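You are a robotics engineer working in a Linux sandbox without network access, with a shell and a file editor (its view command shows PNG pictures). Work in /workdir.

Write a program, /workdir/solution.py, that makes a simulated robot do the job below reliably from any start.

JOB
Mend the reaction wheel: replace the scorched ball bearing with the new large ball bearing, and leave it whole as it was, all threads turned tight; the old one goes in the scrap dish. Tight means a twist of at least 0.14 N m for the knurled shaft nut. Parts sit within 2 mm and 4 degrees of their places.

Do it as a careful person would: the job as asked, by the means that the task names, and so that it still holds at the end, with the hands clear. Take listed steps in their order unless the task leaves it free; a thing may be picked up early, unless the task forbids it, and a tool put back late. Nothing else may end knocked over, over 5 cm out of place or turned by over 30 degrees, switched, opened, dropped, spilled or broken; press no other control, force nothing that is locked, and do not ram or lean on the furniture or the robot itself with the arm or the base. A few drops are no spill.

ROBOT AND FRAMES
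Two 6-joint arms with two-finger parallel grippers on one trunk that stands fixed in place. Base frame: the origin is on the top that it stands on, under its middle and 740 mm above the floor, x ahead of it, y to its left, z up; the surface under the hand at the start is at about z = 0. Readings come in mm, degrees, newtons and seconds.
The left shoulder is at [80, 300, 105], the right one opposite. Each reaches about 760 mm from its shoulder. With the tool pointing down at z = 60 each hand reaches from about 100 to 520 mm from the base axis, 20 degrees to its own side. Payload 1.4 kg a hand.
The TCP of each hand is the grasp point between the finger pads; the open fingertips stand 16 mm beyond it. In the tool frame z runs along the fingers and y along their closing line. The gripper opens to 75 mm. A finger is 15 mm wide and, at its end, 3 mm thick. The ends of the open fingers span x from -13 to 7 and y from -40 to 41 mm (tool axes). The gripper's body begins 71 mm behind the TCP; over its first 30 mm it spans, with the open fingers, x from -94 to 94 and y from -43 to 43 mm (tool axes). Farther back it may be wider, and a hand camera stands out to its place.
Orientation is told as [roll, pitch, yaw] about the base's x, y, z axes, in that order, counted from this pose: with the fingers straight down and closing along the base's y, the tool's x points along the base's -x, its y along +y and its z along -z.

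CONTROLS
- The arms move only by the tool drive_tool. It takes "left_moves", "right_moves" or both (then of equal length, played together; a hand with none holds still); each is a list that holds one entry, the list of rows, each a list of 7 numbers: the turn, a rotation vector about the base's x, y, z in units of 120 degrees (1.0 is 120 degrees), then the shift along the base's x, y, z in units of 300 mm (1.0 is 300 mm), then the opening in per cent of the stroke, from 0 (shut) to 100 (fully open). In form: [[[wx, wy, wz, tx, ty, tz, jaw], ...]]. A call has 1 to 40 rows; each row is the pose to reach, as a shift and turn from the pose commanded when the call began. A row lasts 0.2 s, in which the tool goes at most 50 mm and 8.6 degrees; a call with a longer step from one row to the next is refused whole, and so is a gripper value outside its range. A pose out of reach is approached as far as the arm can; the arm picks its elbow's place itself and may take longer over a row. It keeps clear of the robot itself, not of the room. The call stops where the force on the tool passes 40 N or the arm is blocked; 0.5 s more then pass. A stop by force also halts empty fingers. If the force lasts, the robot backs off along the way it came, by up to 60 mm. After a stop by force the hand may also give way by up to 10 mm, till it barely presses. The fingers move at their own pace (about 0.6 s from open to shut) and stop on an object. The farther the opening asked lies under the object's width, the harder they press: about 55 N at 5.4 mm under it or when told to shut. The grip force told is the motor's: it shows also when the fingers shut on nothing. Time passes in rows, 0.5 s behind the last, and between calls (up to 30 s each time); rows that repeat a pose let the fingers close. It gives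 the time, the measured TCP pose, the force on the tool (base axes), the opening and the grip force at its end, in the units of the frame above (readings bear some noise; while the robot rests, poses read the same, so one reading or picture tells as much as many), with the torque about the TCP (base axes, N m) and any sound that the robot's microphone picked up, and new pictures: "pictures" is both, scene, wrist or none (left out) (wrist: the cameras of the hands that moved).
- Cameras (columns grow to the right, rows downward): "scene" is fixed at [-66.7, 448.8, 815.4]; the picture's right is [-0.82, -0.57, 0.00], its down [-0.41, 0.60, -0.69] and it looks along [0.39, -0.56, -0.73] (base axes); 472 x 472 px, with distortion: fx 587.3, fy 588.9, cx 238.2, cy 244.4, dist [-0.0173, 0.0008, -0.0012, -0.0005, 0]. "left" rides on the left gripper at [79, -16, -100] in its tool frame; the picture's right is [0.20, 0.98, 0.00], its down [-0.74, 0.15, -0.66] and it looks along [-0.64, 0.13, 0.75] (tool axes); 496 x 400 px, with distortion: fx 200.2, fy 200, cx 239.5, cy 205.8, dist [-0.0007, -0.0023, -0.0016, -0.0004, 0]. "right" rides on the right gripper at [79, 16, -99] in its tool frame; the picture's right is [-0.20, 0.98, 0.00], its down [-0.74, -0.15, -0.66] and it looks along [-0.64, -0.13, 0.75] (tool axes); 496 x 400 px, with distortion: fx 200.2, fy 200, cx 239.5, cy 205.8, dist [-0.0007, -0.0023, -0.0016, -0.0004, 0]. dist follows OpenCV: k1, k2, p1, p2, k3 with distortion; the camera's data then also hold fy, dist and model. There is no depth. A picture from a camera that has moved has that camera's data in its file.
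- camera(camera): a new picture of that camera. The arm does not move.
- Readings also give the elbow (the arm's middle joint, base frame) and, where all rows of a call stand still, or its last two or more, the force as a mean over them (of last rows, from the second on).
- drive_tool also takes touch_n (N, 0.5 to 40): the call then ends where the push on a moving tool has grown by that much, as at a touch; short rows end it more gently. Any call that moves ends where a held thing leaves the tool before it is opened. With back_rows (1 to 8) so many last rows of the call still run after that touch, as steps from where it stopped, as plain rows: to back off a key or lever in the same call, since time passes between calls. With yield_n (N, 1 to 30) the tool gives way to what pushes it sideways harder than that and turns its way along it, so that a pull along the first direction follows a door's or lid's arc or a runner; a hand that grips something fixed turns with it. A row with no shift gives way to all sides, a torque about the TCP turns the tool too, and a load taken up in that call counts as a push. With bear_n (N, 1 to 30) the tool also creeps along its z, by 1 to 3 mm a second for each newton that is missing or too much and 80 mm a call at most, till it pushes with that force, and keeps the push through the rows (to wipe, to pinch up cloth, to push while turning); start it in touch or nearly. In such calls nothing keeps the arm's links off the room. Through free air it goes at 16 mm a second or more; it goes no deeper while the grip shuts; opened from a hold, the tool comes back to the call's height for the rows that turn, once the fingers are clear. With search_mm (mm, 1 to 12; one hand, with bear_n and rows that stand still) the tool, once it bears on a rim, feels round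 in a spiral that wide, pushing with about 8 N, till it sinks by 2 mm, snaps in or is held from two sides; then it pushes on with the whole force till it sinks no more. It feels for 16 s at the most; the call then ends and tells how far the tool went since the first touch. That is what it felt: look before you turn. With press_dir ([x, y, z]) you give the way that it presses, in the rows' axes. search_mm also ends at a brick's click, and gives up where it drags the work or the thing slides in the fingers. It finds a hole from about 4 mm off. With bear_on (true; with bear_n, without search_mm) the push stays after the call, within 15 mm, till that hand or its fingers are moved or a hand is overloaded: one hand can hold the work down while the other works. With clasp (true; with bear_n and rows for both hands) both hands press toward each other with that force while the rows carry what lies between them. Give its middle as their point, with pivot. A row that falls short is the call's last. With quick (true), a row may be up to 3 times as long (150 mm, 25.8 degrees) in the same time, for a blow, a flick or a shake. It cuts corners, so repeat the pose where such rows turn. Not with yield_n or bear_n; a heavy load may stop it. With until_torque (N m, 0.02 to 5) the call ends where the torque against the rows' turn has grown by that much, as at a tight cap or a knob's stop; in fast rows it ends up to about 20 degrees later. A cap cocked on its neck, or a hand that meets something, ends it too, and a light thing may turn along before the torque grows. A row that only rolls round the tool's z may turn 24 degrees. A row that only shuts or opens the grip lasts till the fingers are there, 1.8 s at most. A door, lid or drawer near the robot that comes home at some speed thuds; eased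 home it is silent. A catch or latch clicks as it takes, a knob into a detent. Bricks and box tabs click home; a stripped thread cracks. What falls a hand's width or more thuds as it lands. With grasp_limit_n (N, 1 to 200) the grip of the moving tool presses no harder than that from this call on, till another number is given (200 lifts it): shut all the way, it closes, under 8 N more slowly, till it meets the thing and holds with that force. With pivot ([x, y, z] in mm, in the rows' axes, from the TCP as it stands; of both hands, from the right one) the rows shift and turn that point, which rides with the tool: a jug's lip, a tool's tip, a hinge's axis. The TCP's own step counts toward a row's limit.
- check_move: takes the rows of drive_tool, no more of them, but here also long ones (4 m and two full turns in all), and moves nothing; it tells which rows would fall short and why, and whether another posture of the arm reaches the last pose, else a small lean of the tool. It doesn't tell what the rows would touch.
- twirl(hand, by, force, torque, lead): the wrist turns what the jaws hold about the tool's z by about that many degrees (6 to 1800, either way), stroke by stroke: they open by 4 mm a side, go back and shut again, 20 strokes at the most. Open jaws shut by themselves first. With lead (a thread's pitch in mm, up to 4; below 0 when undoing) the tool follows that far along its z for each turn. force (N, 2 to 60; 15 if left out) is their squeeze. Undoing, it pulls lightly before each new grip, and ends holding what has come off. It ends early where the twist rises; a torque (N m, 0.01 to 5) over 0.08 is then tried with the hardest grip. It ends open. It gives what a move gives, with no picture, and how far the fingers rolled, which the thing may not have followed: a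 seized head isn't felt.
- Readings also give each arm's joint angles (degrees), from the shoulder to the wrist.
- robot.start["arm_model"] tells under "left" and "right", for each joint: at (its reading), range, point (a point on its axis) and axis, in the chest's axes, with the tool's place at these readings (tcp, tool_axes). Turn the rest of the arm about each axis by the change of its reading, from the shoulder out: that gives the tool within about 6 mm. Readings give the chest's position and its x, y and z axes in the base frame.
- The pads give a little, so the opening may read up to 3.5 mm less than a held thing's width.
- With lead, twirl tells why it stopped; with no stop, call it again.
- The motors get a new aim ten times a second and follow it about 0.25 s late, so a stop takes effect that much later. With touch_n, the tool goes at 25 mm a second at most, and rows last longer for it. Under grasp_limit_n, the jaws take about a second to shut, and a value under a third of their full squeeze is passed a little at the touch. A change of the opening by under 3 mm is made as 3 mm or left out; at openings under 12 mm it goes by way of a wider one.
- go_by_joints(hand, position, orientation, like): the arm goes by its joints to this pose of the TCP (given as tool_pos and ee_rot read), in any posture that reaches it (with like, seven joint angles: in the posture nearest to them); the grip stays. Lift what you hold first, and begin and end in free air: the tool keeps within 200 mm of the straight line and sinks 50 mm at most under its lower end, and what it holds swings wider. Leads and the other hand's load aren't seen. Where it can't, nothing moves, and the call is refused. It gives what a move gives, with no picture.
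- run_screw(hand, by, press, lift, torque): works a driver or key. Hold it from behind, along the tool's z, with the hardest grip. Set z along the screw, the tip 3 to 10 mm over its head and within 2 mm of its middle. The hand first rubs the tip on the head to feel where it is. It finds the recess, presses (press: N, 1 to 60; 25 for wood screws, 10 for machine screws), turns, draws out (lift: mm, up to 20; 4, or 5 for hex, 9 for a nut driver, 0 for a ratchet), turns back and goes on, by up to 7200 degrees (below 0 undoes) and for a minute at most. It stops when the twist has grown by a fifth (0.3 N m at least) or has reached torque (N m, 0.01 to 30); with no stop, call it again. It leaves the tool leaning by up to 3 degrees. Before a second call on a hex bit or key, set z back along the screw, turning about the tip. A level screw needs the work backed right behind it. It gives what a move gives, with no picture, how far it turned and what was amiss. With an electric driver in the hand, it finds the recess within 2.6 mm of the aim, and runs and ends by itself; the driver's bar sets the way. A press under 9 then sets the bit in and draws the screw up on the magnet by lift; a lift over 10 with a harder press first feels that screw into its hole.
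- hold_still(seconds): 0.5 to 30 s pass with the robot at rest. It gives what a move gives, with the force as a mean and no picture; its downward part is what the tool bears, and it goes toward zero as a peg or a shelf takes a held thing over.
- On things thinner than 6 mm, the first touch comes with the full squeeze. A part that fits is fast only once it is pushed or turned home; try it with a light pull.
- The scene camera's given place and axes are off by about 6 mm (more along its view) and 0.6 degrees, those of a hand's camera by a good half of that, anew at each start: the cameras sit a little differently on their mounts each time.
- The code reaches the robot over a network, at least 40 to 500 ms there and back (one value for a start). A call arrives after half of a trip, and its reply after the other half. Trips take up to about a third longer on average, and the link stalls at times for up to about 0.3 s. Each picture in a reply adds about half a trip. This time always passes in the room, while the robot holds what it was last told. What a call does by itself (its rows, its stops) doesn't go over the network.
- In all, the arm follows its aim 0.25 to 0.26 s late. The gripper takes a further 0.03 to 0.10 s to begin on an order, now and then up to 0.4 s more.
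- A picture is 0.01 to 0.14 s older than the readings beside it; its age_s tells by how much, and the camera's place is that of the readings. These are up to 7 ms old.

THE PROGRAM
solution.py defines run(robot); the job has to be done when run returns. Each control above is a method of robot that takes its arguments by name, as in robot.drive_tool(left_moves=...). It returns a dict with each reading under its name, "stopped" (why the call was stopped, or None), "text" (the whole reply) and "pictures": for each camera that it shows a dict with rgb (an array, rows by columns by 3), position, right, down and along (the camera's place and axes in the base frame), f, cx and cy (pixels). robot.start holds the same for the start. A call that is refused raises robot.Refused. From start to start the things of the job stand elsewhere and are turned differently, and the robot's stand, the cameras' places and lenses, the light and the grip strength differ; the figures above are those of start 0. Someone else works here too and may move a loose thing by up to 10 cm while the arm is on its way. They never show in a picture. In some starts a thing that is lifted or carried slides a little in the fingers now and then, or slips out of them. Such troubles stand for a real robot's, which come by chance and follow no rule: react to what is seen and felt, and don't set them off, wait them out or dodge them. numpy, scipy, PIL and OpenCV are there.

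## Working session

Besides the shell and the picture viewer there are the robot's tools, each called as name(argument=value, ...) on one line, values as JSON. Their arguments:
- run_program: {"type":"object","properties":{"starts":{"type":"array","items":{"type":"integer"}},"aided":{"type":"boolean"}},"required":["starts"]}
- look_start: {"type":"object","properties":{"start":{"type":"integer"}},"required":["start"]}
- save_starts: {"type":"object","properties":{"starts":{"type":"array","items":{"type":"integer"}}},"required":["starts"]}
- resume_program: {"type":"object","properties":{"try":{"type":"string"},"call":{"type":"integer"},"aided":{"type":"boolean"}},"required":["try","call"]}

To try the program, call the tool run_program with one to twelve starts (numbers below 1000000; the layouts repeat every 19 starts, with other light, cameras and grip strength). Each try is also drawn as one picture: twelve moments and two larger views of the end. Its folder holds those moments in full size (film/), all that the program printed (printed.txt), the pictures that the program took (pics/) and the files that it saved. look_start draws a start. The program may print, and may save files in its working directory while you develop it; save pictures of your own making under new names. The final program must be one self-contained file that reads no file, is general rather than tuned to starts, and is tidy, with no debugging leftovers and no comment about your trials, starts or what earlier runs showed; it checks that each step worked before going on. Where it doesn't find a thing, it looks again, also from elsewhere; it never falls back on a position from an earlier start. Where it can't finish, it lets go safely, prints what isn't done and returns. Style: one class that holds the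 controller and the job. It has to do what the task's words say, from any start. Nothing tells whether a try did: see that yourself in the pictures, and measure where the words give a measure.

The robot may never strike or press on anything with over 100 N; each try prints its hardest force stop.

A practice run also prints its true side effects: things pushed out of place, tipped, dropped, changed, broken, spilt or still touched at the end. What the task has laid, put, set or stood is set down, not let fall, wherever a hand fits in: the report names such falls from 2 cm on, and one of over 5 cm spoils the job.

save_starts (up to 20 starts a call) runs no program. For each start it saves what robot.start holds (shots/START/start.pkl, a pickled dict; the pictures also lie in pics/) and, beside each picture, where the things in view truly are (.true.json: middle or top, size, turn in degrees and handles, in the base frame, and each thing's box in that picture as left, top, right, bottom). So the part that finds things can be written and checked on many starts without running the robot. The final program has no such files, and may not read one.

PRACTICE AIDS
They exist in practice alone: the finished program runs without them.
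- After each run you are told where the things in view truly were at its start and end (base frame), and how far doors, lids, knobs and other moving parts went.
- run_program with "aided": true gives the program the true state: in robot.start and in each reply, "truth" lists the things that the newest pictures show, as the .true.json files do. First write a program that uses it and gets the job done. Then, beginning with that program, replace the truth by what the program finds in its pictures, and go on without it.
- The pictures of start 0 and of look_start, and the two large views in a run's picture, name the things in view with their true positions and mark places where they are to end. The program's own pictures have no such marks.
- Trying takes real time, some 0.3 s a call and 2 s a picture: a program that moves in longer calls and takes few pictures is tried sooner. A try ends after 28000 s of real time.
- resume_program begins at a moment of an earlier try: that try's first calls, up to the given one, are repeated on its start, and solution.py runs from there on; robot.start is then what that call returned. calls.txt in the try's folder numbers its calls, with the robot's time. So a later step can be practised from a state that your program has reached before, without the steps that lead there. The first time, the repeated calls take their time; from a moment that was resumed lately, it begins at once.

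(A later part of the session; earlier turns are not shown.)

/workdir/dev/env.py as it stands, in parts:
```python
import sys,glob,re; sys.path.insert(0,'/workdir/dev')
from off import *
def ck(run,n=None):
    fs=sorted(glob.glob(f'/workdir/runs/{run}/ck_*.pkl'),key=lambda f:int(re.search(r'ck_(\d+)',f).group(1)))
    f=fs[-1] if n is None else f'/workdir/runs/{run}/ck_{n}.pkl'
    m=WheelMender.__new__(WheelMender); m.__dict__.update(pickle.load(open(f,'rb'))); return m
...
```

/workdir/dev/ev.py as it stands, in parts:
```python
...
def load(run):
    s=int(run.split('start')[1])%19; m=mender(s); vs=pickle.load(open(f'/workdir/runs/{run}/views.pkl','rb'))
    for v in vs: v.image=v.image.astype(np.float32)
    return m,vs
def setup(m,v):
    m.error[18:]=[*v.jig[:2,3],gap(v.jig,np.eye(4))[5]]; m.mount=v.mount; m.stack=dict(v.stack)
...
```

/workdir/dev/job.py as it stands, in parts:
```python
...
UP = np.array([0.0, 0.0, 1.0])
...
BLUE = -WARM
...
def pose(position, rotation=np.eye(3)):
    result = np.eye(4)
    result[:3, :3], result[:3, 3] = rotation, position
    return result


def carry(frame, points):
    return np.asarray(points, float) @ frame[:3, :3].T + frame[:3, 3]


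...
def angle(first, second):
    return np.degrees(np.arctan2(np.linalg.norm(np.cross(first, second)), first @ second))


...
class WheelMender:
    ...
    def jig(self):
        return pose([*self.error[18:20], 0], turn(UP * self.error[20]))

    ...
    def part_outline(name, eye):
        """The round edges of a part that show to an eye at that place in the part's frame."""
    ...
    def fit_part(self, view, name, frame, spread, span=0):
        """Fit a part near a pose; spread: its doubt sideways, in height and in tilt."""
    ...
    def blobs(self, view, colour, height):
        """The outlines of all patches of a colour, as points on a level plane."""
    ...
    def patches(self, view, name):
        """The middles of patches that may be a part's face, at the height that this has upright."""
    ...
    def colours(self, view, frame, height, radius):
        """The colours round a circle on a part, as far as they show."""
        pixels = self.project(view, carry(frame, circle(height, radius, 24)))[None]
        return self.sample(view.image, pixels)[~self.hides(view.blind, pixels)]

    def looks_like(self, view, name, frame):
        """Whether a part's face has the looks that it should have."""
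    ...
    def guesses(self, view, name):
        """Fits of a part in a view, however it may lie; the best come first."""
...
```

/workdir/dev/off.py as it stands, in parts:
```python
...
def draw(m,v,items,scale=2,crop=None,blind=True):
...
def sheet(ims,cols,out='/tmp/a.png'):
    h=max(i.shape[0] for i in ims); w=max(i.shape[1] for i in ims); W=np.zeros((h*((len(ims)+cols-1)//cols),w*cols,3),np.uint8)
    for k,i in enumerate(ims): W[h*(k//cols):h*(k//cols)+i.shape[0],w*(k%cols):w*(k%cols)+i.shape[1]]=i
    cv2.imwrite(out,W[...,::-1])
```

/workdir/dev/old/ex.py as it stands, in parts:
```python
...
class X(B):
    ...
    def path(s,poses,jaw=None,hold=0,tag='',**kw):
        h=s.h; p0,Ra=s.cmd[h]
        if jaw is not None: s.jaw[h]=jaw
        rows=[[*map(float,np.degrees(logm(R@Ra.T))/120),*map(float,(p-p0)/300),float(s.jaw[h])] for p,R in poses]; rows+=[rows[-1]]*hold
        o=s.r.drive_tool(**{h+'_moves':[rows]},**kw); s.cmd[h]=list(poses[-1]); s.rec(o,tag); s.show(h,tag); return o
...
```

run_program(starts=[125,126,127,128,129,131,132,133,134,135,137,143], aided=true)

```text
start 125: the program ran to its end; ended at 571 s after 254 calls; force stops 0; side effects: none; picture: runs/053_start125/film.png
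truly, at the start (base frame, mm): large ball bearing middle [73.0, 106.0, 5.0], turned 106.0 degrees; wheel cover middle [270.0, 180.0, 61.0], turned -90.0 degrees; scrap dish inside top [247.0, -61.0, 4.0], turned -8.0 degrees; leaflet middle [555.0, 79.0, 133.0], turned -95.0 degrees; scrap dish middle [247.0, -61.0, 11.0], turned -8.0 degrees; metal wrist band middle [197.0, -620.0, 30.0], turned -90.0 degrees
truly, at the end (base frame, mm): wheel cover middle [270.0, 180.0, 61.0], turned -90.0 degrees; scorched ball bearing middle [257.0, -49.0, 9.0], turned 31.0 degrees; scrap dish inside top [247.0, -61.0, 4.0], turned -8.0 degrees; scrap dish middle [247.0, -61.0, 11.0], turned -8.0 degrees; metal wrist band middle [197.0, -620.0, 30.0], turned -90.0 degrees; wrist band tester test button middle [347.0, -735.0, 83.0], slid to -0.0 (shut 0.0, open 5.0); leaflet middle [555.0, 79.0, 133.0], turned -95.0 degrees; metal wrist band middle [197.0, -762.0, 30.0], turned -60.0 degrees
truly, parts that move: wrist band tester test button slides from 0 (shut) to 5 (open) mm: -0 at the start, -0 to -0 on the way, -0 at the end
## drop old bearing at [-4 -47 93] call 84
Trying again, as the old bearing slipped out of the fingers.
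## inspect old bearing 89-107 at [-2 -48] est [84 -205 7] tilt 1 true [77 -192 5] tilt 180
## drop old bearing at [-20 -237 48] call 117
Trying again, as the old bearing slipped out of the fingers.
## inspect old bearing 122-128 at [-21 -237] est [-14 -232 12] tilt 1 true [-13 -229 9] tilt 180
The wheel is mended.
   TRUTH large bal [0 0] z26 tilt1 | wheel cov [0 0] z18 tilt0 | scrap dis [-23 -241] z0 tilt0 | flywheel [0 0] z26 tilt1 | small bal [0 0] z54 tilt1 | knurled s [0 0] z65 tilt0 | scorched  [-13 -229] z4 tilt180

start 126: the program ran to its end; ended at 588 s after 255 calls; force stops 0; side effects: none; picture: runs/053_start126/film.png
truly, at the start (base frame, mm): large ball bearing middle [78.0, -52.0, 5.0], turned -161.0 degrees; wheel cover middle [220.0, 130.0, 61.0], turned -90.0 degrees; scrap dish middle [270.0, -160.0, 11.0], turned -90.0 degrees; leaflet middle [489.0, 147.0, 133.0], turned -82.0 degrees
truly, at the end (base frame, mm): 
truly, parts that move: wrist band tester test button slides from 0 (shut) to 5 (open) mm: -0 at the start, -0 to -0 on the way, -0 at the end
## drop old bearing at [28 -147 98] call 86
Trying again, as the old bearing slipped out of the fingers.
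## inspect old bearing 91-97 at [30 -147] est [53 -102 5] tilt 1 true [52 -101 5] tilt 0
## drop old bearing at [56 -255 51] call 106
Trying again, as the old bearing slipped out of the fingers.
## inspect old bearing 111-123 at [56 -256] est [43 -177 6] tilt 1 true [50 -104 19] tilt 0
The wheel is mended.
   TRUTH large bal [0 0] z26 tilt0 | wheel cov [59 168] z19 tilt0 | scrap dis [50 -290] z0 tilt0 | flywheel [0 0] z27 tilt0 | small bal [0 0] z54 tilt0 | knurled s [0 0] z65 tilt0 | scorched  [51 -289] z4 tilt172

start 127: the program ran to its end; ended at 644 s after 300 calls; force stops 0; side effects: none; picture: runs/053_start127/film.png
truly, at the start (base frame, mm): large ball bearing middle [89.0, -87.0, 5.0], turned -97.0 degrees; wheel cover middle [270.0, 80.0, 61.0], turned -90.0 degrees; scrap dish inside top [320.0, -210.0, 4.0], turned -90.0 degrees; scrap dish middle [320.0, -210.0, 11.0], turned -90.0 degrees; leaflet middle [476.0, 170.0, 133.0], turned -92.0 degrees
truly, at the end (base frame, mm): wheel cover middle [270.0, 80.0, 61.0], turned -90.0 degrees; scorched ball bearing middle [317.0, -208.0, 9.0], turned -119.0 degrees; scrap dish inside top [320.0, -210.0, 4.0], turned -90.0 degrees; scrap dish middle [320.0, -210.0, 11.0], turned -90.0 degrees; metal wrist band middle [197.0, -720.0, 30.0], turned -90.0 degrees; wrist band tester test button middle [347.0, -835.0, 83.0], slid to -0.0 (shut 0.0, open 5.0); leaflet middle [476.0, 170.0, 133.0], turned -92.0 degrees; metal wrist band middle [197.0, -862.0, 30.0], turned -60.0 degrees
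truly, parts that move: wrist band tester test button slides from 0 (shut) to 5 (open) mm: -0 at the start, -0 to -0 on the way, -0 at the end
## drop nut at [-10 -130 84] call 61
Trying again, as the nut slipped out of the fingers.
## inspect nut 66-72 at [-8 -129] est [11 -164 7] tilt 179 true [12 -164 7] tilt 180
## drop old bearing at [1 -1 86] call 98
Trying again, as the old bearing slipped out of the fingers.
## hold nut yaw -90 lean -35
## inspect nut 169-175 at [-73 -142] est [-74 -144 14] tilt 93 true [-73 -143 14] tilt 90
## hold nut yaw 1 lean -5
## inspect nut 185-191 at [-72 -137] est [-74 -135 8] tilt 1 true [-73 -134 7] tilt 0
## inspect nut 193-199 at [-74 -135] est [-74 -135 8] tilt 1 true [-73 -134 7] tilt 0
## inspect nut 201-207 at [-74 -135] est [-74 -135 8] tilt 1 true [-73 -134 7] tilt 0
## inspect nut 209-215 at [-74 -135] est [-74 -135 9] tilt 0 true [-73 -134 7] tilt 0
Trying again, as the nut was not found from near by.
## inspect nut 220-226 at [-74 -135] est [-74 -135 8] tilt 1 true [-73 -134 7] tilt 0
The wheel is mended.
   TRUTH large bal [0 0] z26 tilt0 | wheel cov [0 0] z18 tilt0 | scrap dis [50 -290] z0 tilt0 | flywheel [0 0] z27 tilt0 | small bal [0 0] z54 tilt0 | knurled s [0 0] z65 tilt0 | scorched  [47 -288] z4 tilt0

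start 128: the program ran to its end; ended at 519 s after 219 calls; force stops 0; side effects: none; picture: runs/053_start128/film.png
truly, at the start (base frame, mm): large ball bearing middle [86.0, 70.0, 5.0], turned 171.0 degrees; wheel cover middle [220.0, 130.0, 61.0], turned -90.0 degrees; scrap dish inside top [257.0, -41.0, 4.0], turned -104.0 degrees; leaflet middle [438.0, 131.0, 133.0], turned -93.0 degrees; scrap dish middle [257.0, -41.0, 11.0], turned -104.0 degrees
truly, at the end (base frame, mm): wheel cover middle [220.0, 130.0, 61.0], turned -90.0 degrees; scorched ball bearing middle [256.0, -41.0, 9.0], turned -104.0 degrees; scrap dish inside top [257.0, -41.0, 4.0], turned -104.0 degrees; scrap dish middle [257.0, -41.0, 11.0], turned -104.0 degrees; leaflet middle [438.0, 131.0, 133.0], turned -93.0 degrees; metal wrist band middle [147.0, -670.0, 30.0], turned -90.0 degrees; metal wrist band middle [147.0, -812.0, 30.0], turned -60.0 degrees
truly, parts that move: wrist band tester test button slides from 0 (shut) to 5 (open) mm: -0 at the start, -0 to -0 on the way, -0 at the end
## drop nut at [-2 -0 89] call 59
Trying again, as the nut slipped out of the fingers.
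The wheel is mended.
   TRUTH large bal [0 0] z26 tilt0 | wheel cov [0 0] z18 tilt0 | scrap dis [37 -171] z0 tilt0 | flywheel [0 0] z27 tilt0 | small bal [0 0] z54 tilt0 | knurled s [0 0] z65 tilt0 | scorched  [36 -171] z4 tilt0

start 129: the program ran to its end; ended at 553 s after 275 calls; force stops 0; side effects: none; picture: runs/053_start129/film.png
truly, at the start (base frame, mm): large ball bearing middle [326.0, -56.0, 5.0], turned -127.0 degrees; wheel cover middle [270.0, 80.0, 61.0], turned -90.0 degrees; leaflet middle [562.0, 165.0, 133.0], turned -87.0 degrees; scrap dish middle [173.0, -166.0, 11.0], turned 121.0 degrees
truly, at the end (base frame, mm): wheel cover middle [270.0, 80.0, 61.0], turned -91.0 degrees; scorched ball bearing middle [173.0, -164.0, 9.0], turned -120.0 degrees; scrap dish inside top [173.0, -166.0, 4.0], turned 120.0 degrees; scrap dish middle [173.0, -166.0, 11.0], turned 120.0 degrees; metal wrist band middle [197.0, -720.0, 30.0], turned -90.0 degrees; wrist band tester test button middle [347.0, -835.0, 83.0], slid to -0.0 (shut 0.0, open 5.0); metal wrist band middle [197.0, -862.0, 30.0], turned -60.0 degrees
truly, parts that move: wrist band tester test button slides from 0 (shut) to 5 (open) mm: -0 at the start, -0 to -0 on the way, -0 at the end
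## inspect new bearing 6-18 at [1 2] est [54 -138 5] tilt 0 true [56 -136 5] tilt 0
## drop new bearing at [27 -60 95] call 105
Trying again, as the new bearing slipped out of the fingers.
## inspect new bearing 110-122 at [26 -60] est [23 -157 4] tilt 0 true [24 -155 5] tilt 0
## drop new bearing at [22 -126 96] call 128
Trying again, as the new bearing slipped out of the fingers.
## inspect new bearing 133-139 at [20 -125] est [9 -133 5] tilt 1 true [10 -132 5] tilt 180
The wheel is mended.
   TRUTH large bal [0 0] z26 tilt180 | wheel cov [0 0] z18 tilt0 | scrap dis [-97 -246] z0 tilt0 | flywheel [0 0] z27 tilt0 | small bal [0 0] z54 tilt0 | knurled s [0 0] z65 tilt0 | scorched  [-97 -244] z4 tilt0

start 131: the program ran to its end; ended at 335 s after 756 calls; force stops 0; side effects: rw worn was dropped, not set down; picture: runs/053_start131/film.png
truly, at the start (base frame, mm): large ball bearing middle [129.0, 48.0, 5.0], turned 164.0 degrees; wheel cover middle [270.0, 80.0, 61.0], turned -90.0 degrees; scrap dish inside top [298.0, -102.0, 4.0], turned 81.0 degrees; scrap dish middle [298.0, -102.0, 11.0], turned 81.0 degrees; leaflet middle [550.0, 29.0, 133.0], turned -103.0 degrees
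truly, at the end (base frame, mm): large ball bearing middle [129.0, 48.0, 5.0], turned 164.0 degrees; flywheel middle [272.0, 420.0, 15.0], turned -17.0 degrees; small ball bearing middle [272.0, 420.0, 32.0], turned -17.0 degrees; knurled shaft nut middle [176.0, -39.0, 7.0], turned 178.0 degrees; wheel cover middle [219.0, 269.0, 43.0], turned -59.0 degrees; scorched ball bearing middle [119.0, 235.0, 5.0], turned -127.0 degrees; scrap dish inside top [298.0, -102.0, 4.0], turned 81.0 degrees; metal wrist band middle [197.0, -720.0, 30.0], turned -90.0 degrees; scrap dish middle [298.0, -102.0, 11.0], turned 81.0 degrees; wrist band tester test button middle [347.0, -835.0, 83.0], slid to -0.0 (shut 0.0, open 5.0); leaflet middle [550.0, 29.0, 133.0], turned -103.0 degrees
truly, parts that move: wrist band tester test button slides from 0 (shut) to 5 (open) mm: -0 at the start, -0 to -0 on the way, -0 at the end
## drop old bearing at [-2 2 86] call 84
Trying again, as the old bearing slipped out of the fingers.
## inspect old bearing 89-95 at [-2 0] est - true [-151 155 5] tilt 0
## inspect old bearing 107-112 at [-153 156] est [-153 156 7] tilt 2 true [-151 155 5] tilt 0
## hold old bearing yaw 60 lean -35
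Trying again, as a move was cut short: left hand out of reach, approached as far as the arm can.
## hold old bearing yaw 60 lean -35
Trying again, as a move was cut short: left hand out of reach, approached as far as the arm can.
## hold old bearing yaw 60 lean -35
Trying again, as a move was cut short: left hand out of reach, approached as far as the arm can.
## hold old bearing yaw 60 lean -35
Stopped, as a move was cut short: left hand out of reach, approached as far as the arm can. Not done: scrap the old bearing, fit the new bearing, fit the flywheel, fit the small bearing, tighten the n
   TRUTH large bal [-141 -32] z0 tilt0 | wheel cov [-51 189] z0 tilt0 | scrap dis [28 -182] z0 tilt0 | flywheel [2 340] z0 tilt0 | small bal [2 340] z27 tilt0 | knurled s [-94 -119] z0 tilt0 | scorched  [-151 155] z0 tilt0

start 132: the program ran to its end; ended at 564 s after 275 calls; force stops 0; side effects: none; picture: runs/053_start132/film.png
truly, at the start (base frame, mm): large ball bearing middle [126.0, 196.0, 5.0], turned -130.0 degrees; wheel cover middle [270.0, 180.0, 61.0], turned -90.0 degrees; scrap dish inside top [276.0, -7.0, 4.0], turned 2.0 degrees; leaflet middle [512.0, 130.0, 133.0], turned -78.0 degrees; scrap dish middle [276.0, -7.0, 11.0], turned 2.0 degrees
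truly, at the end (base frame, mm): wheel cover middle [270.0, 180.0, 61.0], turned -174.0 degrees; scorched ball bearing middle [276.0, -10.0, 9.0], turned -115.0 degrees; scrap dish inside top [276.0, -7.0, 4.0], turned 2.0 degrees; scrap dish middle [276.0, -7.0, 11.0], turned 2.0 degrees; metal wrist band middle [197.0, -620.0, 30.0], turned -90.0 degrees; leaflet middle [512.0, 130.0, 133.0], turned -78.0 degrees; wrist band tester test button middle [347.0, -735.0, 83.0], slid to -0.0 (shut 0.0, open 5.0); metal wrist band middle [197.0, -762.0, 30.0], turned -60.0 degrees
truly, parts that move: wrist band tester test button slides from 0 (shut) to 5 (open) mm: -0 at the start, -0 to -0 on the way, -0 at the end
## inspect new bearing 6-12 at [0 2] est - true [-144 16 5] tilt 0
## inspect new bearing 16-27 at [-144 13] est [-144 12 5] tilt 1 true [-144 16 5] tilt 0
## drop cover at [16 99 96] call 35
Trying again, as the cover slipped out of the fingers.
## inspect cover 40-46 at [12 100] est - true [17 37 71] tilt 21
## inspect cover 48-54 at [26 39] est [16 37 73] tilt 20 true [17 37 71] tilt 21
## hold cover yaw 82 lean -15
## drop nut at [-106 -102 2] call 116
The wheel is mended.
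   TRUTH large bal [0 0] z26 tilt0 | wheel cov [0 0] z18 tilt0 | scrap dis [6 -187] z0 tilt0 | flywheel [0 0] z27 tilt0 | small bal [0 0] z54 tilt0 | knurled s [0 0] z65 tilt0 | scorched  [6 -190] z4 tilt0

start 133: the program ran to its end; ended at 559 s after 233 calls; force stops 0; side effects: none; picture: runs/053_start133/film.png
truly, at the start (base frame, mm): large ball bearing middle [182.0, -40.0, 5.0], turned 69.0 degrees; wheel cover middle [270.0, 80.0, 61.0], turned -90.0 degrees; scrap dish inside top [320.0, -210.0, 4.0], turned -90.0 degrees; scrap dish middle [320.0, -210.0, 11.0], turned -90.0 degrees; leaflet middle [584.0, -38.0, 133.0], turned -91.0 degrees
truly, at the end (base frame, mm): wheel cover middle [270.0, 80.0, 61.0], turned -91.0 degrees; scorched ball bearing middle [321.0, -211.0, 9.0], turned -107.0 degrees; scrap dish inside top [320.0, -210.0, 4.0], turned -90.0 degrees; scrap dish middle [320.0, -210.0, 11.0], turned -90.0 degrees; metal wrist band middle [197.0, -720.0, 30.0], turned -90.0 degrees; leaflet middle [584.0, -38.0, 133.0], turned -91.0 degrees; wrist band tester test button middle [347.0, -835.0, 83.0], slid to -0.0 (shut 0.0, open 5.0); metal wrist band middle [197.0, -862.0, 30.0], turned -60.0 degrees
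truly, parts that move: wrist band tester test button slides from 0 (shut) to 5 (open) mm: -0 at the start, -0 to -0 on the way, -0 at the end
## drop nut at [-0 -1 85] call 55
Trying again, as the nut slipped out of the fingers.
## drop nut at [1 -0 86] call 68
Trying again, as the nut slipped out of the fingers.
The wheel is mended.
   TRUTH large bal [0 0] z26 tilt0 | wheel cov [0 0] z18 tilt0 | scrap dis [50 -290] z0 tilt0 | flywheel [0 0] z27 tilt0 | small bal [0 0] z54 tilt0 | knurled s [0 0] z65 tilt0 | scorched  [51 -291] z4 tilt0

start 134: the program ran to its end; ended at 478 s after 229 calls; force stops 0; side effects: none; picture: runs/053_start134/film.png
truly, at the start (base frame, mm): large ball bearing middle [108.0, -43.0, 5.0], turned 98.0 degrees; wheel cover middle [170.0, 80.0, 61.0], turned -90.0 degrees; scrap dish inside top [220.0, -210.0, 4.0], turned -90.0 degrees; scrap dish middle [220.0, -210.0, 11.0], turned -90.0 degrees; leaflet middle [474.0, -15.0, 133.0], turned -78.0 degrees
truly, at the end (base frame, mm): wheel cover middle [170.0, 80.0, 61.0], turned -91.0 degrees; scorched ball bearing middle [222.0, -213.0, 9.0], turned -99.0 degrees; scrap dish inside top [220.0, -210.0, 4.0], turned -90.0 degrees; scrap dish middle [220.0, -210.0, 11.0], turned -90.0 degrees; leaflet middle [474.0, -15.0, 133.0], turned -78.0 degrees; metal wrist band middle [97.0, -720.0, 30.0], turned -90.0 degrees
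truly, parts that move: wrist band tester test button slides from 0 (shut) to 5 (open) mm: -0 at the start, -0 to -0 on the way, -0 at the end
## drop nut at [1 -1 85] call 57
Trying again, as the nut slipped out of the fingers.
## drop nut at [29 -142 86] call 72
Trying again, as the nut slipped out of the fingers.
## inspect nut 77-83 at [30 -142] est [25 -115 8] tilt 0 true [25 -114 7] tilt 0
## hold cover yaw 0 lean 5
The wheel is mended.
   TRUTH large bal [0 0] z26 tilt0 | wheel cov [0 0] z18 tilt0 | scrap dis [50 -290] z0 tilt0 | flywheel [0 0] z27 tilt0 | small bal [0 0] z54 tilt0 | knurled s [0 0] z65 tilt0 | scorched  [52 -293] z4 tilt0

start 135: the program ran to its end; ended at 623 s after 377 calls; force stops 0; side effects: none; picture: runs/053_start135/film.png
truly, at the start (base frame, mm): large ball bearing middle [137.0, -141.0, 5.0], turned -111.0 degrees; wheel cover middle [220.0, 30.0, 61.0], turned -90.0 degrees; scrap dish inside top [270.0, -260.0, 4.0], turned -90.0 degrees; scrap dish middle [270.0, -260.0, 11.0], turned -90.0 degrees; leaflet middle [510.0, -56.0, 133.0], turned -74.0 degrees
truly, at the end (base frame, mm): large ball bearing middle [137.0, -141.0, 5.0], turned -111.0 degrees; flywheel middle [221.0, 30.0, 41.0], turned -90.0 degrees; small ball bearing middle [220.0, 30.0, 59.0], turned -90.0 degrees; knurled shaft nut middle [220.0, 30.0, 72.0], turned -90.0 degrees; wheel cover middle [365.0, -111.0, 43.0], turned -22.0 degrees; scrap dish inside top [270.0, -260.0, 4.0], turned -90.0 degrees; scrap dish middle [270.0, -260.0, 11.0], turned -90.0 degrees; metal wrist band middle [147.0, -770.0, 30.0], turned -90.0 degrees
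truly, parts that move: wrist band tester test button slides from 0 (shut) to 5 (open) mm: -0 at the start, -0 to -0 on the way, -0 at the end
Trying again, as the cover slipped out of the fingers.
## drop cover at [21 53 98] call 23
Trying again, as the cover slipped out of the fingers.
## inspect cover 28-40 at [21 54] est - true [16 -5 66] tilt 17
## inspect cover 44-50 at [24 -8] est - true [16 -5 66] tilt 17
## inspect cover 82-88 at [151 56] est - true [16 -5 66] tilt 17
Trying again, as the cover was not found.
## inspect cover 130-136 at [42 46] est - true [16 -5 66] tilt 17
## inspect cover 138-144 at [26 -9] est [16 -5 66] tilt 18 true [16 -5 66] tilt 17
## hold cover yaw -79 lean -10
## inspect cover 161-167 at [105 -114] est - true [126 -123 43] tilt 0
## inspect cover 171-177 at [121 -120] est - true [126 -123 43] tilt 0
## inspect cover 193-199 at [81 -74] est - true [126 -123 43] tilt 0
## inspect cover 211-217 at [147 69] est - true [126 -123 43] tilt 0
Trying again, as the cover was not found.
## inspect cover 263-269 at [123 -123] est [126 -124 43] tilt 1 true [126 -123 43] tilt 0
## inspect cover 283-289 at [125 -135] est - true [145 -141 43] tilt 0
## inspect cover 293-299 at [143 -138] est - true [145 -141 43] tilt 0
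## inspect cover 299-311 at [142 65] est - true [145 -141 43] tilt 0
Stopped, as the cover was not found. Not done: take the cover off, take the nut off, take the flywheel off, scrap the old bearing, fit the new bearing, fit the flywheel, fit the small bearing, tighten
   TRUTH large bal [-83 -171] z0 tilt0 | wheel cov [145 -141] z0 tilt0 | scrap dis [50 -290] z0 tilt0 | flywheel [1 0] z27 tilt0 | small bal [0 0] z54 tilt0 | knurled s [0 0] z65 tilt0

start 137: the program ran to its end; ended at 553 s after 236 calls; force stops 0; side effects: none; picture: runs/053_start137/film.png
truly, at the start (base frame, mm): wheel cover middle [270.0, 180.0, 61.0], turned -90.0 degrees; leaflet middle [539.0, 178.0, 133.0], turned -94.0 degrees; scrap dish middle [320.0, -110.0, 11.0], turned -90.0 degrees
truly, at the end (base frame, mm): wheel cover middle [270.0, 180.0, 61.0], turned -89.0 degrees; scorched ball bearing middle [327.0, -110.0, 9.0], turned -117.0 degrees; scrap dish inside top [320.0, -110.0, 4.0], turned -90.0 degrees; scrap dish middle [320.0, -110.0, 11.0], turned -90.0 degrees; metal wrist band middle [197.0, -620.0, 30.0], turned -90.0 degrees; wrist band tester test button middle [347.0, -735.0, 83.0], slid to -0.0 (shut 0.0, open 5.0); metal wrist band middle [197.0, -762.0, 30.0], turned -60.0 degrees; leaflet middle [539.0, 178.0, 133.0], turned -94.0 degrees
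truly, parts that move: wrist band tester test button slides from 0 (shut) to 5 (open) mm: -0 at the start, -0 to -0 on the way, -0 at the end
## drop nut at [-18 -121 33] call 57
Trying again, as the nut slipped out of the fingers.
## inspect nut 62-68 at [-14 -120] est [-16 -118 8] tilt 0 true [-17 -117 7] tilt 0
## drop old bearing at [50 -295 27] call 94
Trying again, as the old bearing slipped out of the fingers.
## inspect old bearing 99-105 at [54 -295] est [58 -293 15] tilt 1 true [57 -290 9] tilt 0
The wheel is mended.
   TRUTH wheel cov [0 0] z18 tilt0 | scrap dis [50 -290] z0 tilt0 | large bal [0 0] z26 tilt0 | flywheel [0 1] z27 tilt0 | small bal [0 0] z54 tilt0 | knurled s [0 0] z65 tilt0 | scorched  [57 -290] z4 tilt0

start 143: the program ran to its end; ended at 531 s after 244 calls; force stops 0; side effects: none; picture: runs/053_start143/film.png
truly, at the start (base frame, mm): large ball bearing middle [194.0, -114.0, 5.0], turned 148.0 degrees; wheel cover middle [270.0, 30.0, 61.0], turned -90.0 degrees; scrap dish inside top [292.0, -178.0, 4.0], turned -87.0 degrees; scrap dish middle [292.0, -178.0, 11.0], turned -87.0 degrees; leaflet middle [556.0, 86.0, 133.0], turned -85.0 degrees
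truly, at the end (base frame, mm): wheel cover middle [270.0, 30.0, 61.0], turned -87.0 degrees; scorched ball bearing middle [296.0, -177.0, 9.0], turned -108.0 degrees; scrap dish inside top [295.0, -185.0, 4.0], turned -86.0 degrees; scrap dish middle [295.0, -185.0, 11.0], turned -86.0 degrees; metal wrist band middle [197.0, -770.0, 30.0], turned -90.0 degrees; leaflet middle [556.0, 86.0, 133.0], turned -85.0 degrees
## drop old bearing at [17 -155 88] call 89
Trying again, as the old bearing slipped out of the fingers.
## inspect old bearing 94-106 at [18 -155] est [-27 -93 10] tilt 16 true [-27 -93 9] tilt 17
## hold old bearing yaw -29 lean -5
## drop old bearing at [29 -221 10] call 115
The wheel is mended.
   TRUTH large bal [0 0] z26 tilt0 | wheel cov [0 0] z18 tilt0 | scrap dis [25 -215] z0 tilt0 | flywheel [0 0] z27 tilt0 | small bal [0 0] z54 tilt0 | knurled s [0 0] z65 tilt0 | scorched  [26 -207] z4 tilt0
```

```bash
cd /workdir; tail -32 runs/053_start126/log.txt | cut -c1-200; echo; sed -n '/inspect nut 185-191/,+9p' runs/053_start127/log.txt | cut -c1-190; echo; sed -n '/inspect old bearing 107-112/,/== recovered/p' runs/053_start131/log.txt | cut -c1-260 | uniq -f 2 | tail -22
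```

```text
     fit cover 42 0.50 at [-1.33 -0.48 85.69] tilt [-1.2 1.5] moved [-0.0 -0.0 0.0 -0.0 0.0] sd [0.18 0.14 0.14 0.22 0.21]
 241 t564 go [-0.9 0.2 115.5] miss [-0.2 -0.7 -0.9 0.2 0.1 0.1] F [0.2 0.0 -0.5] Tz -0.01 w 28.8 
     reg True [0.65 -0.25 0.27 -0.13 -0.08 -0.21]
     fit cover 48 0.56 at [2.56 -1.04 29.46] tilt [-0.8 0.4] moved [1.4 -0.9 -1.7 -0.0 -0.6] sd [0.12 0.10 0.15 0.13 0.12]
     fit cover 53 0.62 at [2.59 -1.14 29.22] tilt [-0.8 0.5] moved [0.7 -0.2 -1.0 -0.1 -0.6] sd [0.13 0.10 0.16 0.13 0.13]
 242 t566 go [-1.4 1.0 117.3] miss [-0.6 -0.0 -0.8 -0.0 -0.2 -0.1] F [-2.6 1.2 -3.3] Tz 0.03 w 28.8 
     reg True [0.20 0.06 -1.04 0.11 -0.17 0.20]
     fit cover 51 0.60 at [0.98 0.01 29.54] tilt [-0.2 0.1] moved [0.2 -0.3 -0.2 -0.2 -0.2] sd [0.13 0.10 0.15 0.12 0.12]
     fit cover 52 0.61 at [1.12 -0.03 29.55] tilt [-0.3 0.1] moved [0.4 -0.4 -0.2 -0.2 -0.3] sd [0.13 0.10 0.15 0.12 0.12]
 243 t567 go [-1.4 1.0 104.5] miss [-1.0 0.3 -2.6 0.2 0.1 -0.2] F [0.7 -0.6 4.0] Tz -0.02 w 28.8 {'push': -0.0}
 244 t568 go [-1.4 1.0 104.5] miss [-0.8 0.2 -2.6 0.2 0.1 -0.1] F [2.0 0.4 5.0] Tz 0.02 w 28.8 {'push': -0.0}
 245 t570 go [-1.4 1.0 104.5] miss [-0.1 0.4 -0.9 0.0 0.1 0.1] F [1.2 0.3 11.8] Tz -0.03 w 28.8 {'push': -8.7}
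   !! 246 None ['heard: snap']
 246 t571 go [-1.4 1.0 104.5] miss [0.0 -0.1 -0.1 -0.1 -0.0 0.0] F [-1.7 -0.7 15.3] Tz -0.03 w 28.8 {'push': -15.4}
 247 t572 go [-1.4 1.0 104.5] miss [0.0 -0.1 0.3 -0.1 0.0 0.0] F [-1.0 -1.4 23.1] Tz -0.09 w 28.8 {'push': -22.1}
 248 t573 go [-1.4 1.0 104.5] miss [-0.0 -0.0 0.6 -0.1 0.0 0.0] F [0.1 -1.3 25.6] Tz -0.03 w 28.8 {'push': -28.8}
 249 t574 go [-1.4 1.0 104.5] miss [0.1 -0.2 2.2 -0.3 -0.3 0.0] F [-2.4 -0.3 28.1] Tz -0.04 w 28.8 {'push': -35.5}
 250 t577 go [-1.4 1.0 102.3] miss [0.3 -0.5 -3.3 0.2 0.2 -0.0] F [2.4 -3.5 2.6] Tz -0.05 w 28.8 
 251 jaw 42 -> 42.0 0.0 moved [-0.2 0.0 -0.1 0.0 0.1 0.0]
 252 t580 go [-1.2 1.2 130.4] miss [-1.0 0.0 0.6 0.1 0.4 -0.1] F [0.1 1.2 -1.5] Tz 0.03 w 45.9 
     reg True [-0.60 0.43 0.71 0.06 0.18 0.02]
     fit cover 52 0.57 at [0.38 -0.09 17.98] tilt [-0.6 0.4] moved [0.4 -0.1 1.2 -0.4 -0.6] sd [0.12 0.11 0.22 0.13 0.13]
     shaft height cover -0.02
== see that the old bearing is still in the dish: checkpoint 252 t=580 bias [-0.14 0.06 -0.11 -0.01 -0.04 -0.04] lag [0.28 0.51 0.64 0.43 0.29 0.41] err [-0.0 0.4 -0.3 1.3 1.3 -0.0] jig [217.1 131.4 0
   TRUTH large bal [0 0] z26 tilt0 | wheel cov [59 168] z19 tilt0 | scrap dis [50 -290] z0 tilt0 | flywheel [0 0] z27 tilt0 | small bal [0 0] z54 tilt0 | knurled s [0 0] z65 tilt0 | scorched  [51 -289
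 253 t584 go [47.5 -287.3 72.3] miss [-0.4 0.2 -5.0 0.6 0.3 0.3] F [-0.5 0.9 0.6] Tz -0.01 w 45.9 
     reg False 
The wheel is mended.
 254 jaw 75 -> 75.0 0.0 moved [0.1 -0.3 -1.4 0.2 0.1 -0.0]
 255 t588 go [48.4 -288.0 165.0] miss [-1.3 3.8 -3.3 0.9 0.3 0.1] F [3.0 -4.2 1.8] Tz -0.02 w 75.0 
== end: checkpoint 255 t=588 bias [-0.13 0.33 -0.29 0.10 -0.04 0.09] lag [0.28 0.66 0.74 0.49 0.29 0.33] err [-0.0 0.4 -0.3 1.3 1.3 -0.0] jig [217.1 131.4 0.2] {'dish': '[50 -293]', 'old bearing': '[5
   TRUTH large bal [0 0] z26 tilt0 | wheel cov [59 168] z19 tilt0 | scrap dis [50 -290] z0 tilt0 | flywheel [0 0] z27 tilt0 | small bal [0 0] z54 tilt0 | knurled s [0 0] z65 tilt0 | scorched  [51 -289

## inspect nut 185-191 at [-72 -137] est [-74 -135 8] tilt 1 true [-73 -134 7] tilt 0
   hold nut yaw 0 lean -0
 193 t386 go [-74.2 -134.3 55.1] miss [-1.1 0.4 -3.8 0.5 0.1 0.1] F [0.3 -0.2 2.2] Tz 0.05 w 47.9 
     reg True [1.18 0.29 -0.81 0.01 -0.22 0.08]
     fit nut 50 0.86 at [-73.13 -134.04 1.68] tilt [0.0 0.5] moved [0.8 1.3 0.6 0.1 0.0] sd [0.20 0.28 0.53 0.29 0.29]
     fit nut 11 0.19 at [-178.94 -445.10 1.58] tilt [-0.0 -0.1] moved [-1.8 -8.4 1.6 0.1 -0.0] sd [0.62 3.33 1.23 0.30 0.30]
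     fit nut 11 0.19 at [28.59 -279.18 0.50] tilt [-0.0 0.0] moved [-18.5 12.4 0.5 -0.0 -0.0] sd [1.44 2.25 1.52 0.29 0.30]
     fit nut 14 0.24 at [-175.00 -368.80 0.08] tilt [0.1 0.1] moved [1.7 6.1 0.1 -0.1 0.1] sd [0.53 3.00 1.43 0.29 0.29]
     fit nut 12 0.21 at [3.33 -235.23 1.21] tilt [-0.0 -0.0] moved [-6.8 -4.7 1.2 0.0 -0.0] sd [1.30 1.86 1.66 0.30 0.30]
     fit nut 50 0.86 at [-73.24 -133.74 2.02] tilt [0.0 -0.0] moved [-0.7 0.1 2.0 0.0 0.0] sd [0.19 0.28 0.52 0.29 0.29]

## inspect old bearing 107-112 at [-153 156] est [-153 156 7] tilt 2 true [-151 155 5] tilt 0
## hold old bearing yaw 60 lean -35
   !! 271 None ["left hand out of reach, approached as far as the arm can: row 14 (row 14: the arm would meet the robot's body; short by 19.0 mm and 7.0 degrees)"]
Trying again, as a move was cut short: left hand out of reach, approached as far as the arm can.
== recover: checkpoint 271 t=258 bias [0.12 -0.19 -0.03 -0.11 -0.05 -0.05] lag [0.41 0.42 0.72 0.22 0.33 0.35] err [0.2 -0.0 -0.8 -2.6 1.9 -0.6] jig [284.7 83.2 0.2] {'dish': '[30 -183]', 'new bearing': '[-141 -31]', 'cover': '[25 167]', 'nut': '[-95 -119]', '
   TRUTH large bal [-141 -32] z0 tilt0 | wheel cov [-51 189] z0 tilt0 | scrap dis [28 -182] z0 tilt0 | flywheel [2 340] z0 tilt0 | small bal [2 340] z27 tilt0 | knurled s [-94 -119] z0 tilt0 | scorched  [-151 155] z0 tilt0
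 272 jaw 66.1 -> 65.9 0.0 moved [0.7 0.0 -0.2 -0.0 -0.1 -0.0]
 273 t261 go [-120.2 135.1 140.0] miss [-1.1 0.1 3.2 -0.7 0.2 0.4] F [0.7 -1.8 -0.6] Tz 0.03 w 65.9 
== recovered: checkpoint 273 t=261 bias [0.12 -0.19 -0.03 -0.11 -0.05 -0.05] lag [0.41 0.42 0.72 0.22 0.33 0.35] err [0.2 -0.0 -0.8 -2.6 1.9 -0.6] jig [284.7 83.2 0.2] {'dish': '[30 -183]', 'new bearing': '[-141 -31]', 'cover': '[25 167]', 'nut': '[-95 -119]',
```

View /workdir/runs/053_start126/film.png

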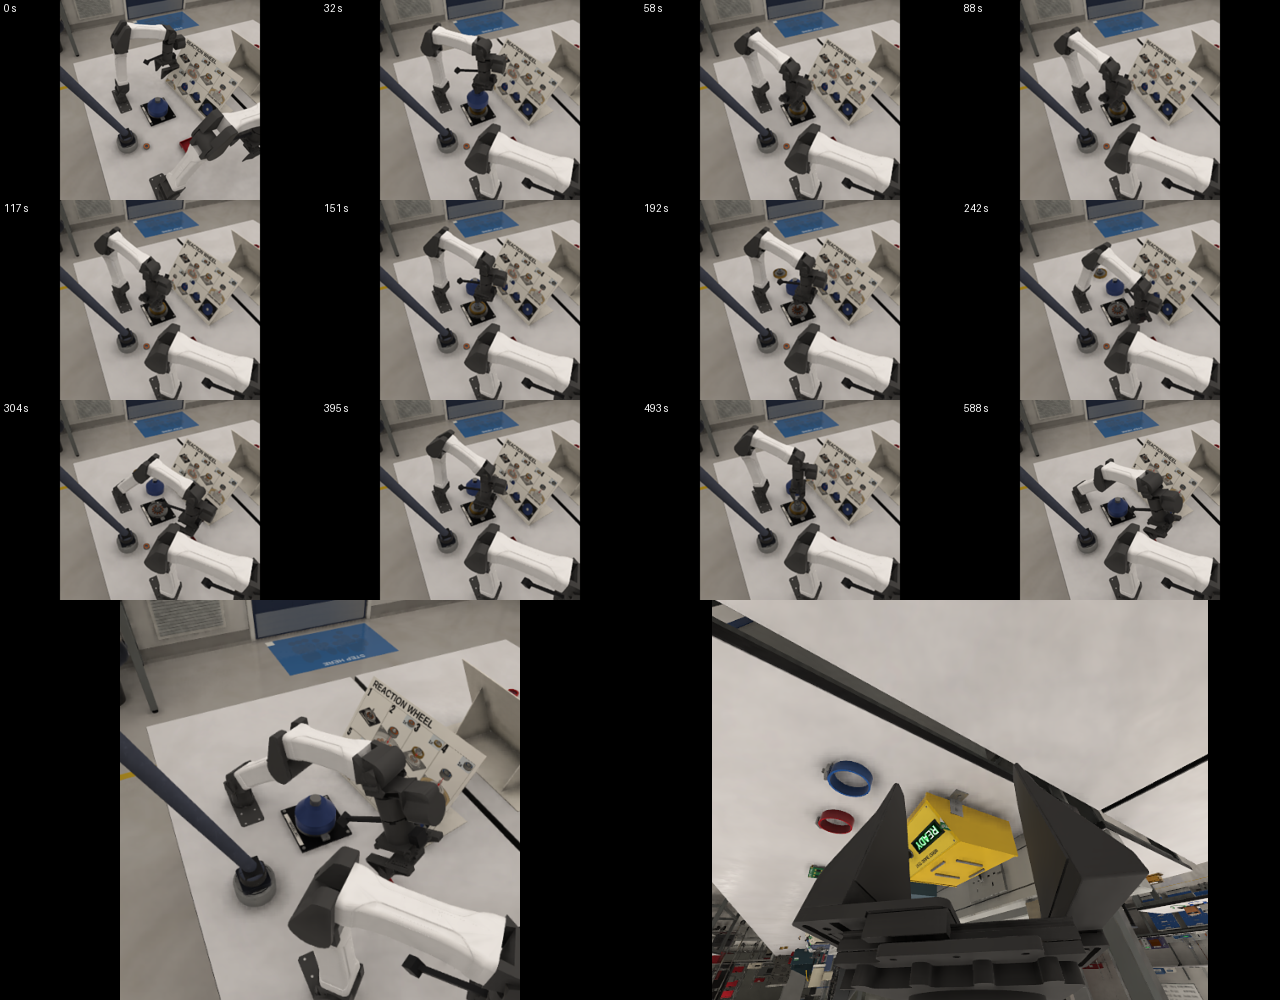

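```bash
cd /workdir; cat > /tmp/v.py <<'E'
import sys; sys.path.insert(0,'/workdir/dev')
from ev import *
from env import ck
m,vs=load('053_start127')
for v in vs:
    if v.n in (193,201,209,217,228):
        setup(m,v); f=m.fit_part(v,'nut',v.jig@pose([-73,-134,1]),(4,2.5,.3),8)
        hole,face,rim=(m.colours(v,f.pose,14,r) for r in (2,6.3,10))
        print(v.n,f.count,len(hole),len(face),len(rim),'hole/face',hole.mean()/face.mean(),'std',face.std()/face.mean(),'tint',np.ptp(rim.mean(0))/rim.mean())
m,vs=load('053_start135'); ims=[]; c=ck('053_start135'); m.wall=c.wall
print([(int(x),int(y)) for x,y,r,t in c.wall[::4]][10:26])
for v in vs:
    if v.n in (36,38,40,46,48,50,163,165,167,173,175,177):
        setup(m,v); gs=m.guesses(v,'cover')
        print(v.n,'patches',len(list(m.patches(v,'cover'))),[round(cv2.minEnclosingCircle(p)[1]) for p in m.blobs(v,is_blue,34.7)],[(g.count,np.round(carry(g.pose,UP*43)-v.jig[:3,3]),round(angle(g.pose[:3,2],UP))) for g in gs])
        im=draw(m,v,[(g.pose,'cover') for g in gs[:1]],1,None,False).copy(); cv2.putText(im,str(v.n),(5,20),0,.7,(255,0,0),2); ims.append(im)
sheet(ims,3)
E
python3 /tmp/v.py
```

```text
193 50 24 24 24 hole/face 0.41506892 std 0.073331 tint 0.050053112
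201 53 24 24 24 hole/face 0.46771792 std 0.08320251 tint 0.042567275
209 56 24 24 24 hole/face 0.4105573 std 0.084557146 tint 0.045778077
217 55 24 24 24 hole/face 0.46417212 std 0.08564288 tint 0.027325979
228 56 24 24 24 hole/face 0.37523615 std 0.07190125 tint 0.039579537
[(393, -300), (403, -270), (443, -240), (443, -210), (443, -180), (443, -150), (443, -120), (438, -90), (423, -60), (423, -30), (418, 0), (408, 30), (408, 60), (408, 90), (408, 120), (483, 150)]
36 patches 4 [62, 9, 5, 20, 44, 78] [(45, array([15., -5., 67.]), 18)]
38 patches 1 [70, 75] []
40 patches 2 [35, 68, 31, 61, 47, 65, 74] []
46 patches 4 [61, 22, 15, 39, 76] []
48 patches 1 [63, 18, 75] []
50 patches 2 [42, 92, 39, 3, 48, 64, 73] []
163 patches 3 [45, 48, 2, 70] []
165 patches 3 [70, 80, 80] []
167 patches 3 [65, 52, 72] []
173 patches 3 [51, 45, 5, 67] []
175 patches 3 [66, 77, 73] []
177 patches 3 [60, 49, 68] [(35, array([ 124., -124.,   46.]), 1)]
```

View /tmp/a.png

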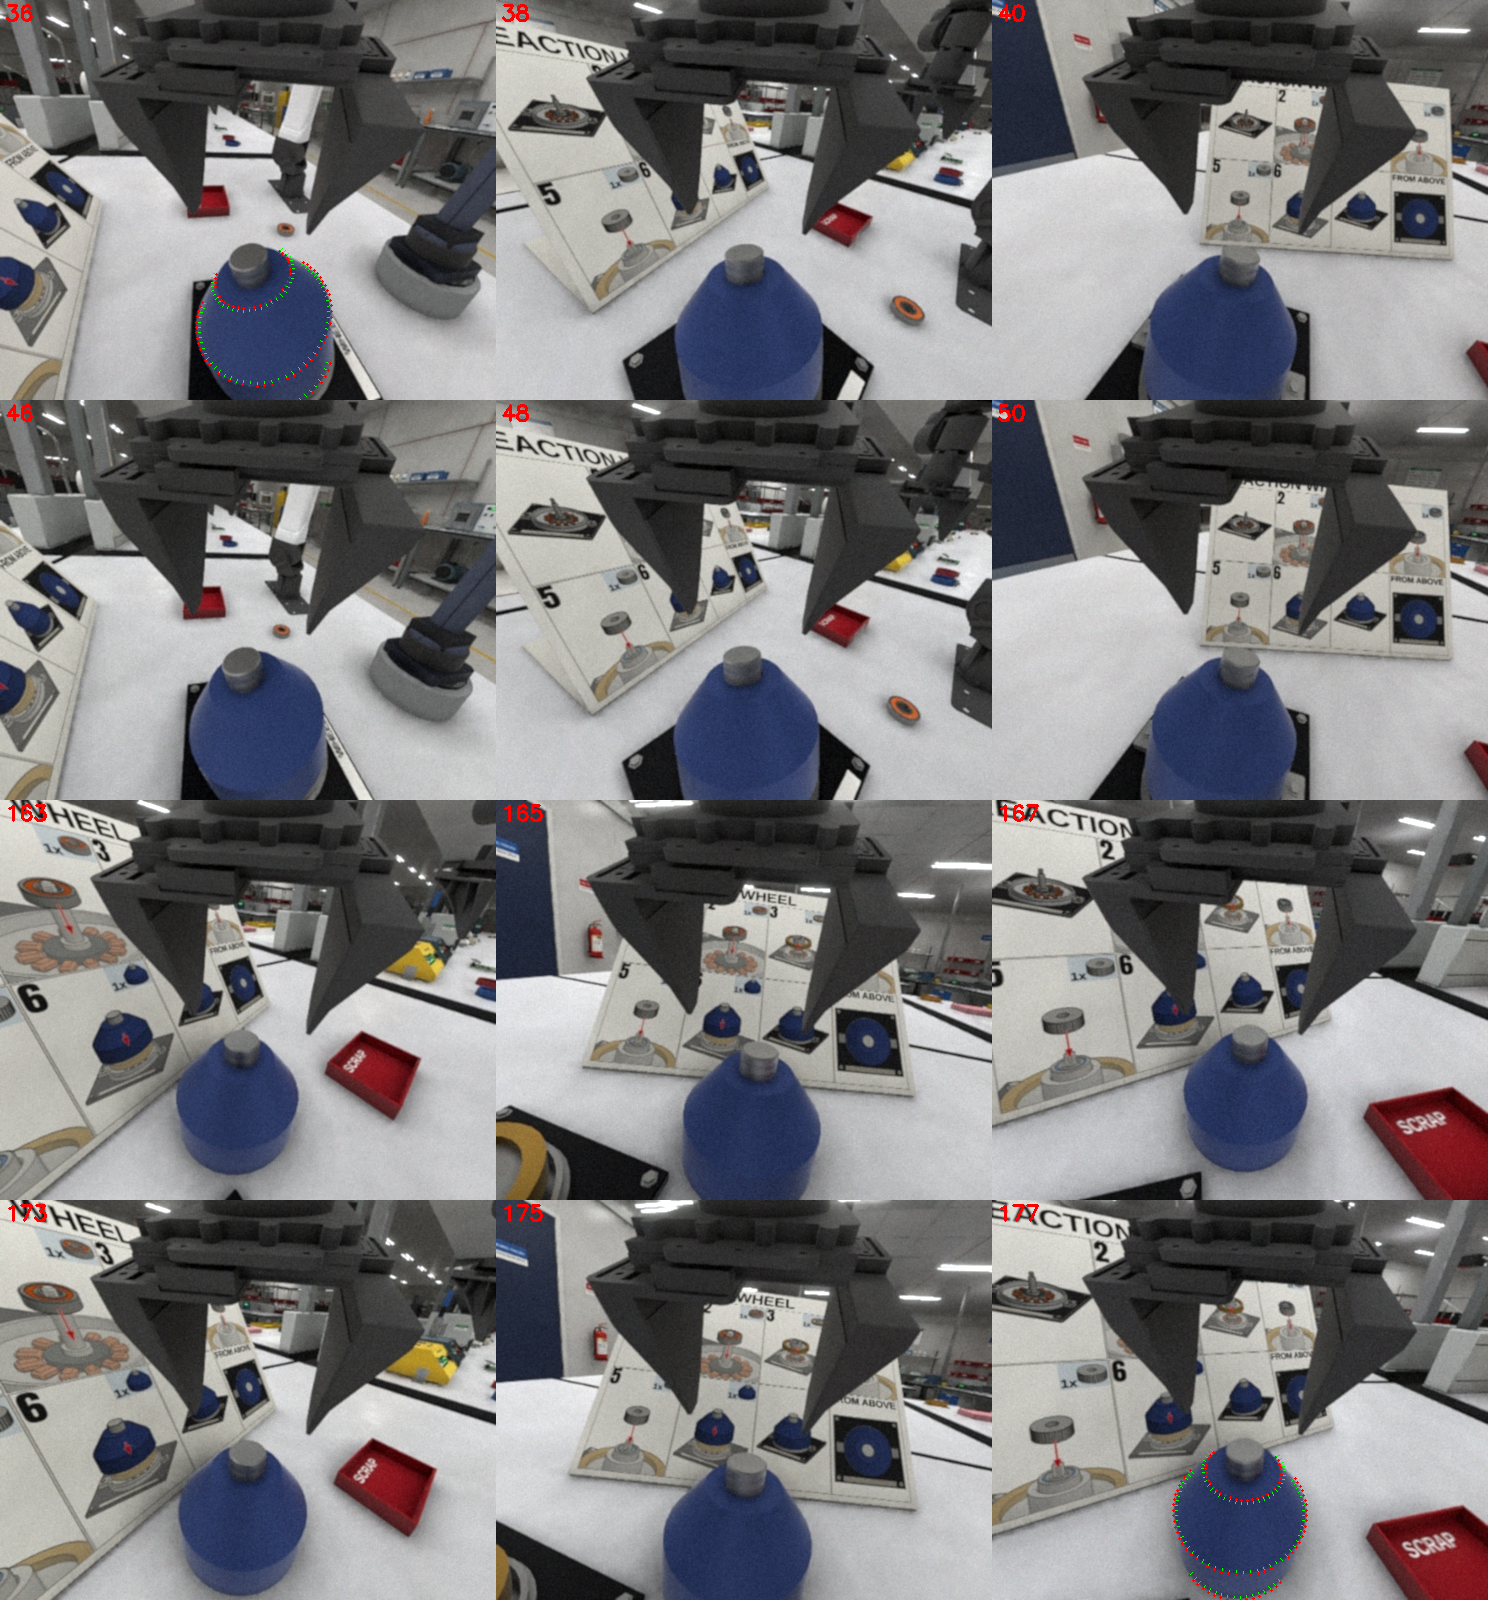

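```bash
cd /workdir; cat > /tmp/v.py <<'E'
import sys; sys.path.insert(0,'/workdir/dev')
from ev import *
from env import ck
m,vs=load('053_start135'); ims=[]; c=ck('053_start135'); m.wall=c.wall
for v in vs:
    if v.n in (163,165,167,173,175,177):
        setup(m,v); T=v.jig@pose([125,-123,2]); f=m.fit_part(v,'cover',T,(4,2.5,.3),12)
        edges=m.part_outline('cover',carry(np.linalg.inv(f.pose),v.eye))
        print(v.n,f.count,round(f.share,2),np.round(f.pose[:3,3]-v.jig[:3,3],1),len(edges),m.looks_like(v,'cover',f.pose))
        im=draw(m,v,[(f.pose,'cover')],3,(carry(T,UP*40),250),False); ims.append(im)
        if v.n in (163,165,175):
            w=copy(v); p=v.image@BLUE; w.image=np.repeat(np.clip(p*5,0,2)[...,None],3,2); ims.append(draw(m,w,[],3,(carry(T,UP*40),250),False))
sheet(ims,3)
E
python3 /tmp/v.py
```

```text
163 28 0.27 [ 123.5 -124.9    2.3] 102 True
165 25 0.32 [ 123.1 -124.9    2.4] 95 True
167 33 0.33 [ 123.7 -124.4    3.7] 99 True
173 30 0.31 [ 124.3 -124.8    2.1] 101 True
175 24 0.38 [ 122.8 -124.3    2.9] 95 True
177 29 0.32 [ 123.9 -124.3    2.9] 99 True
```

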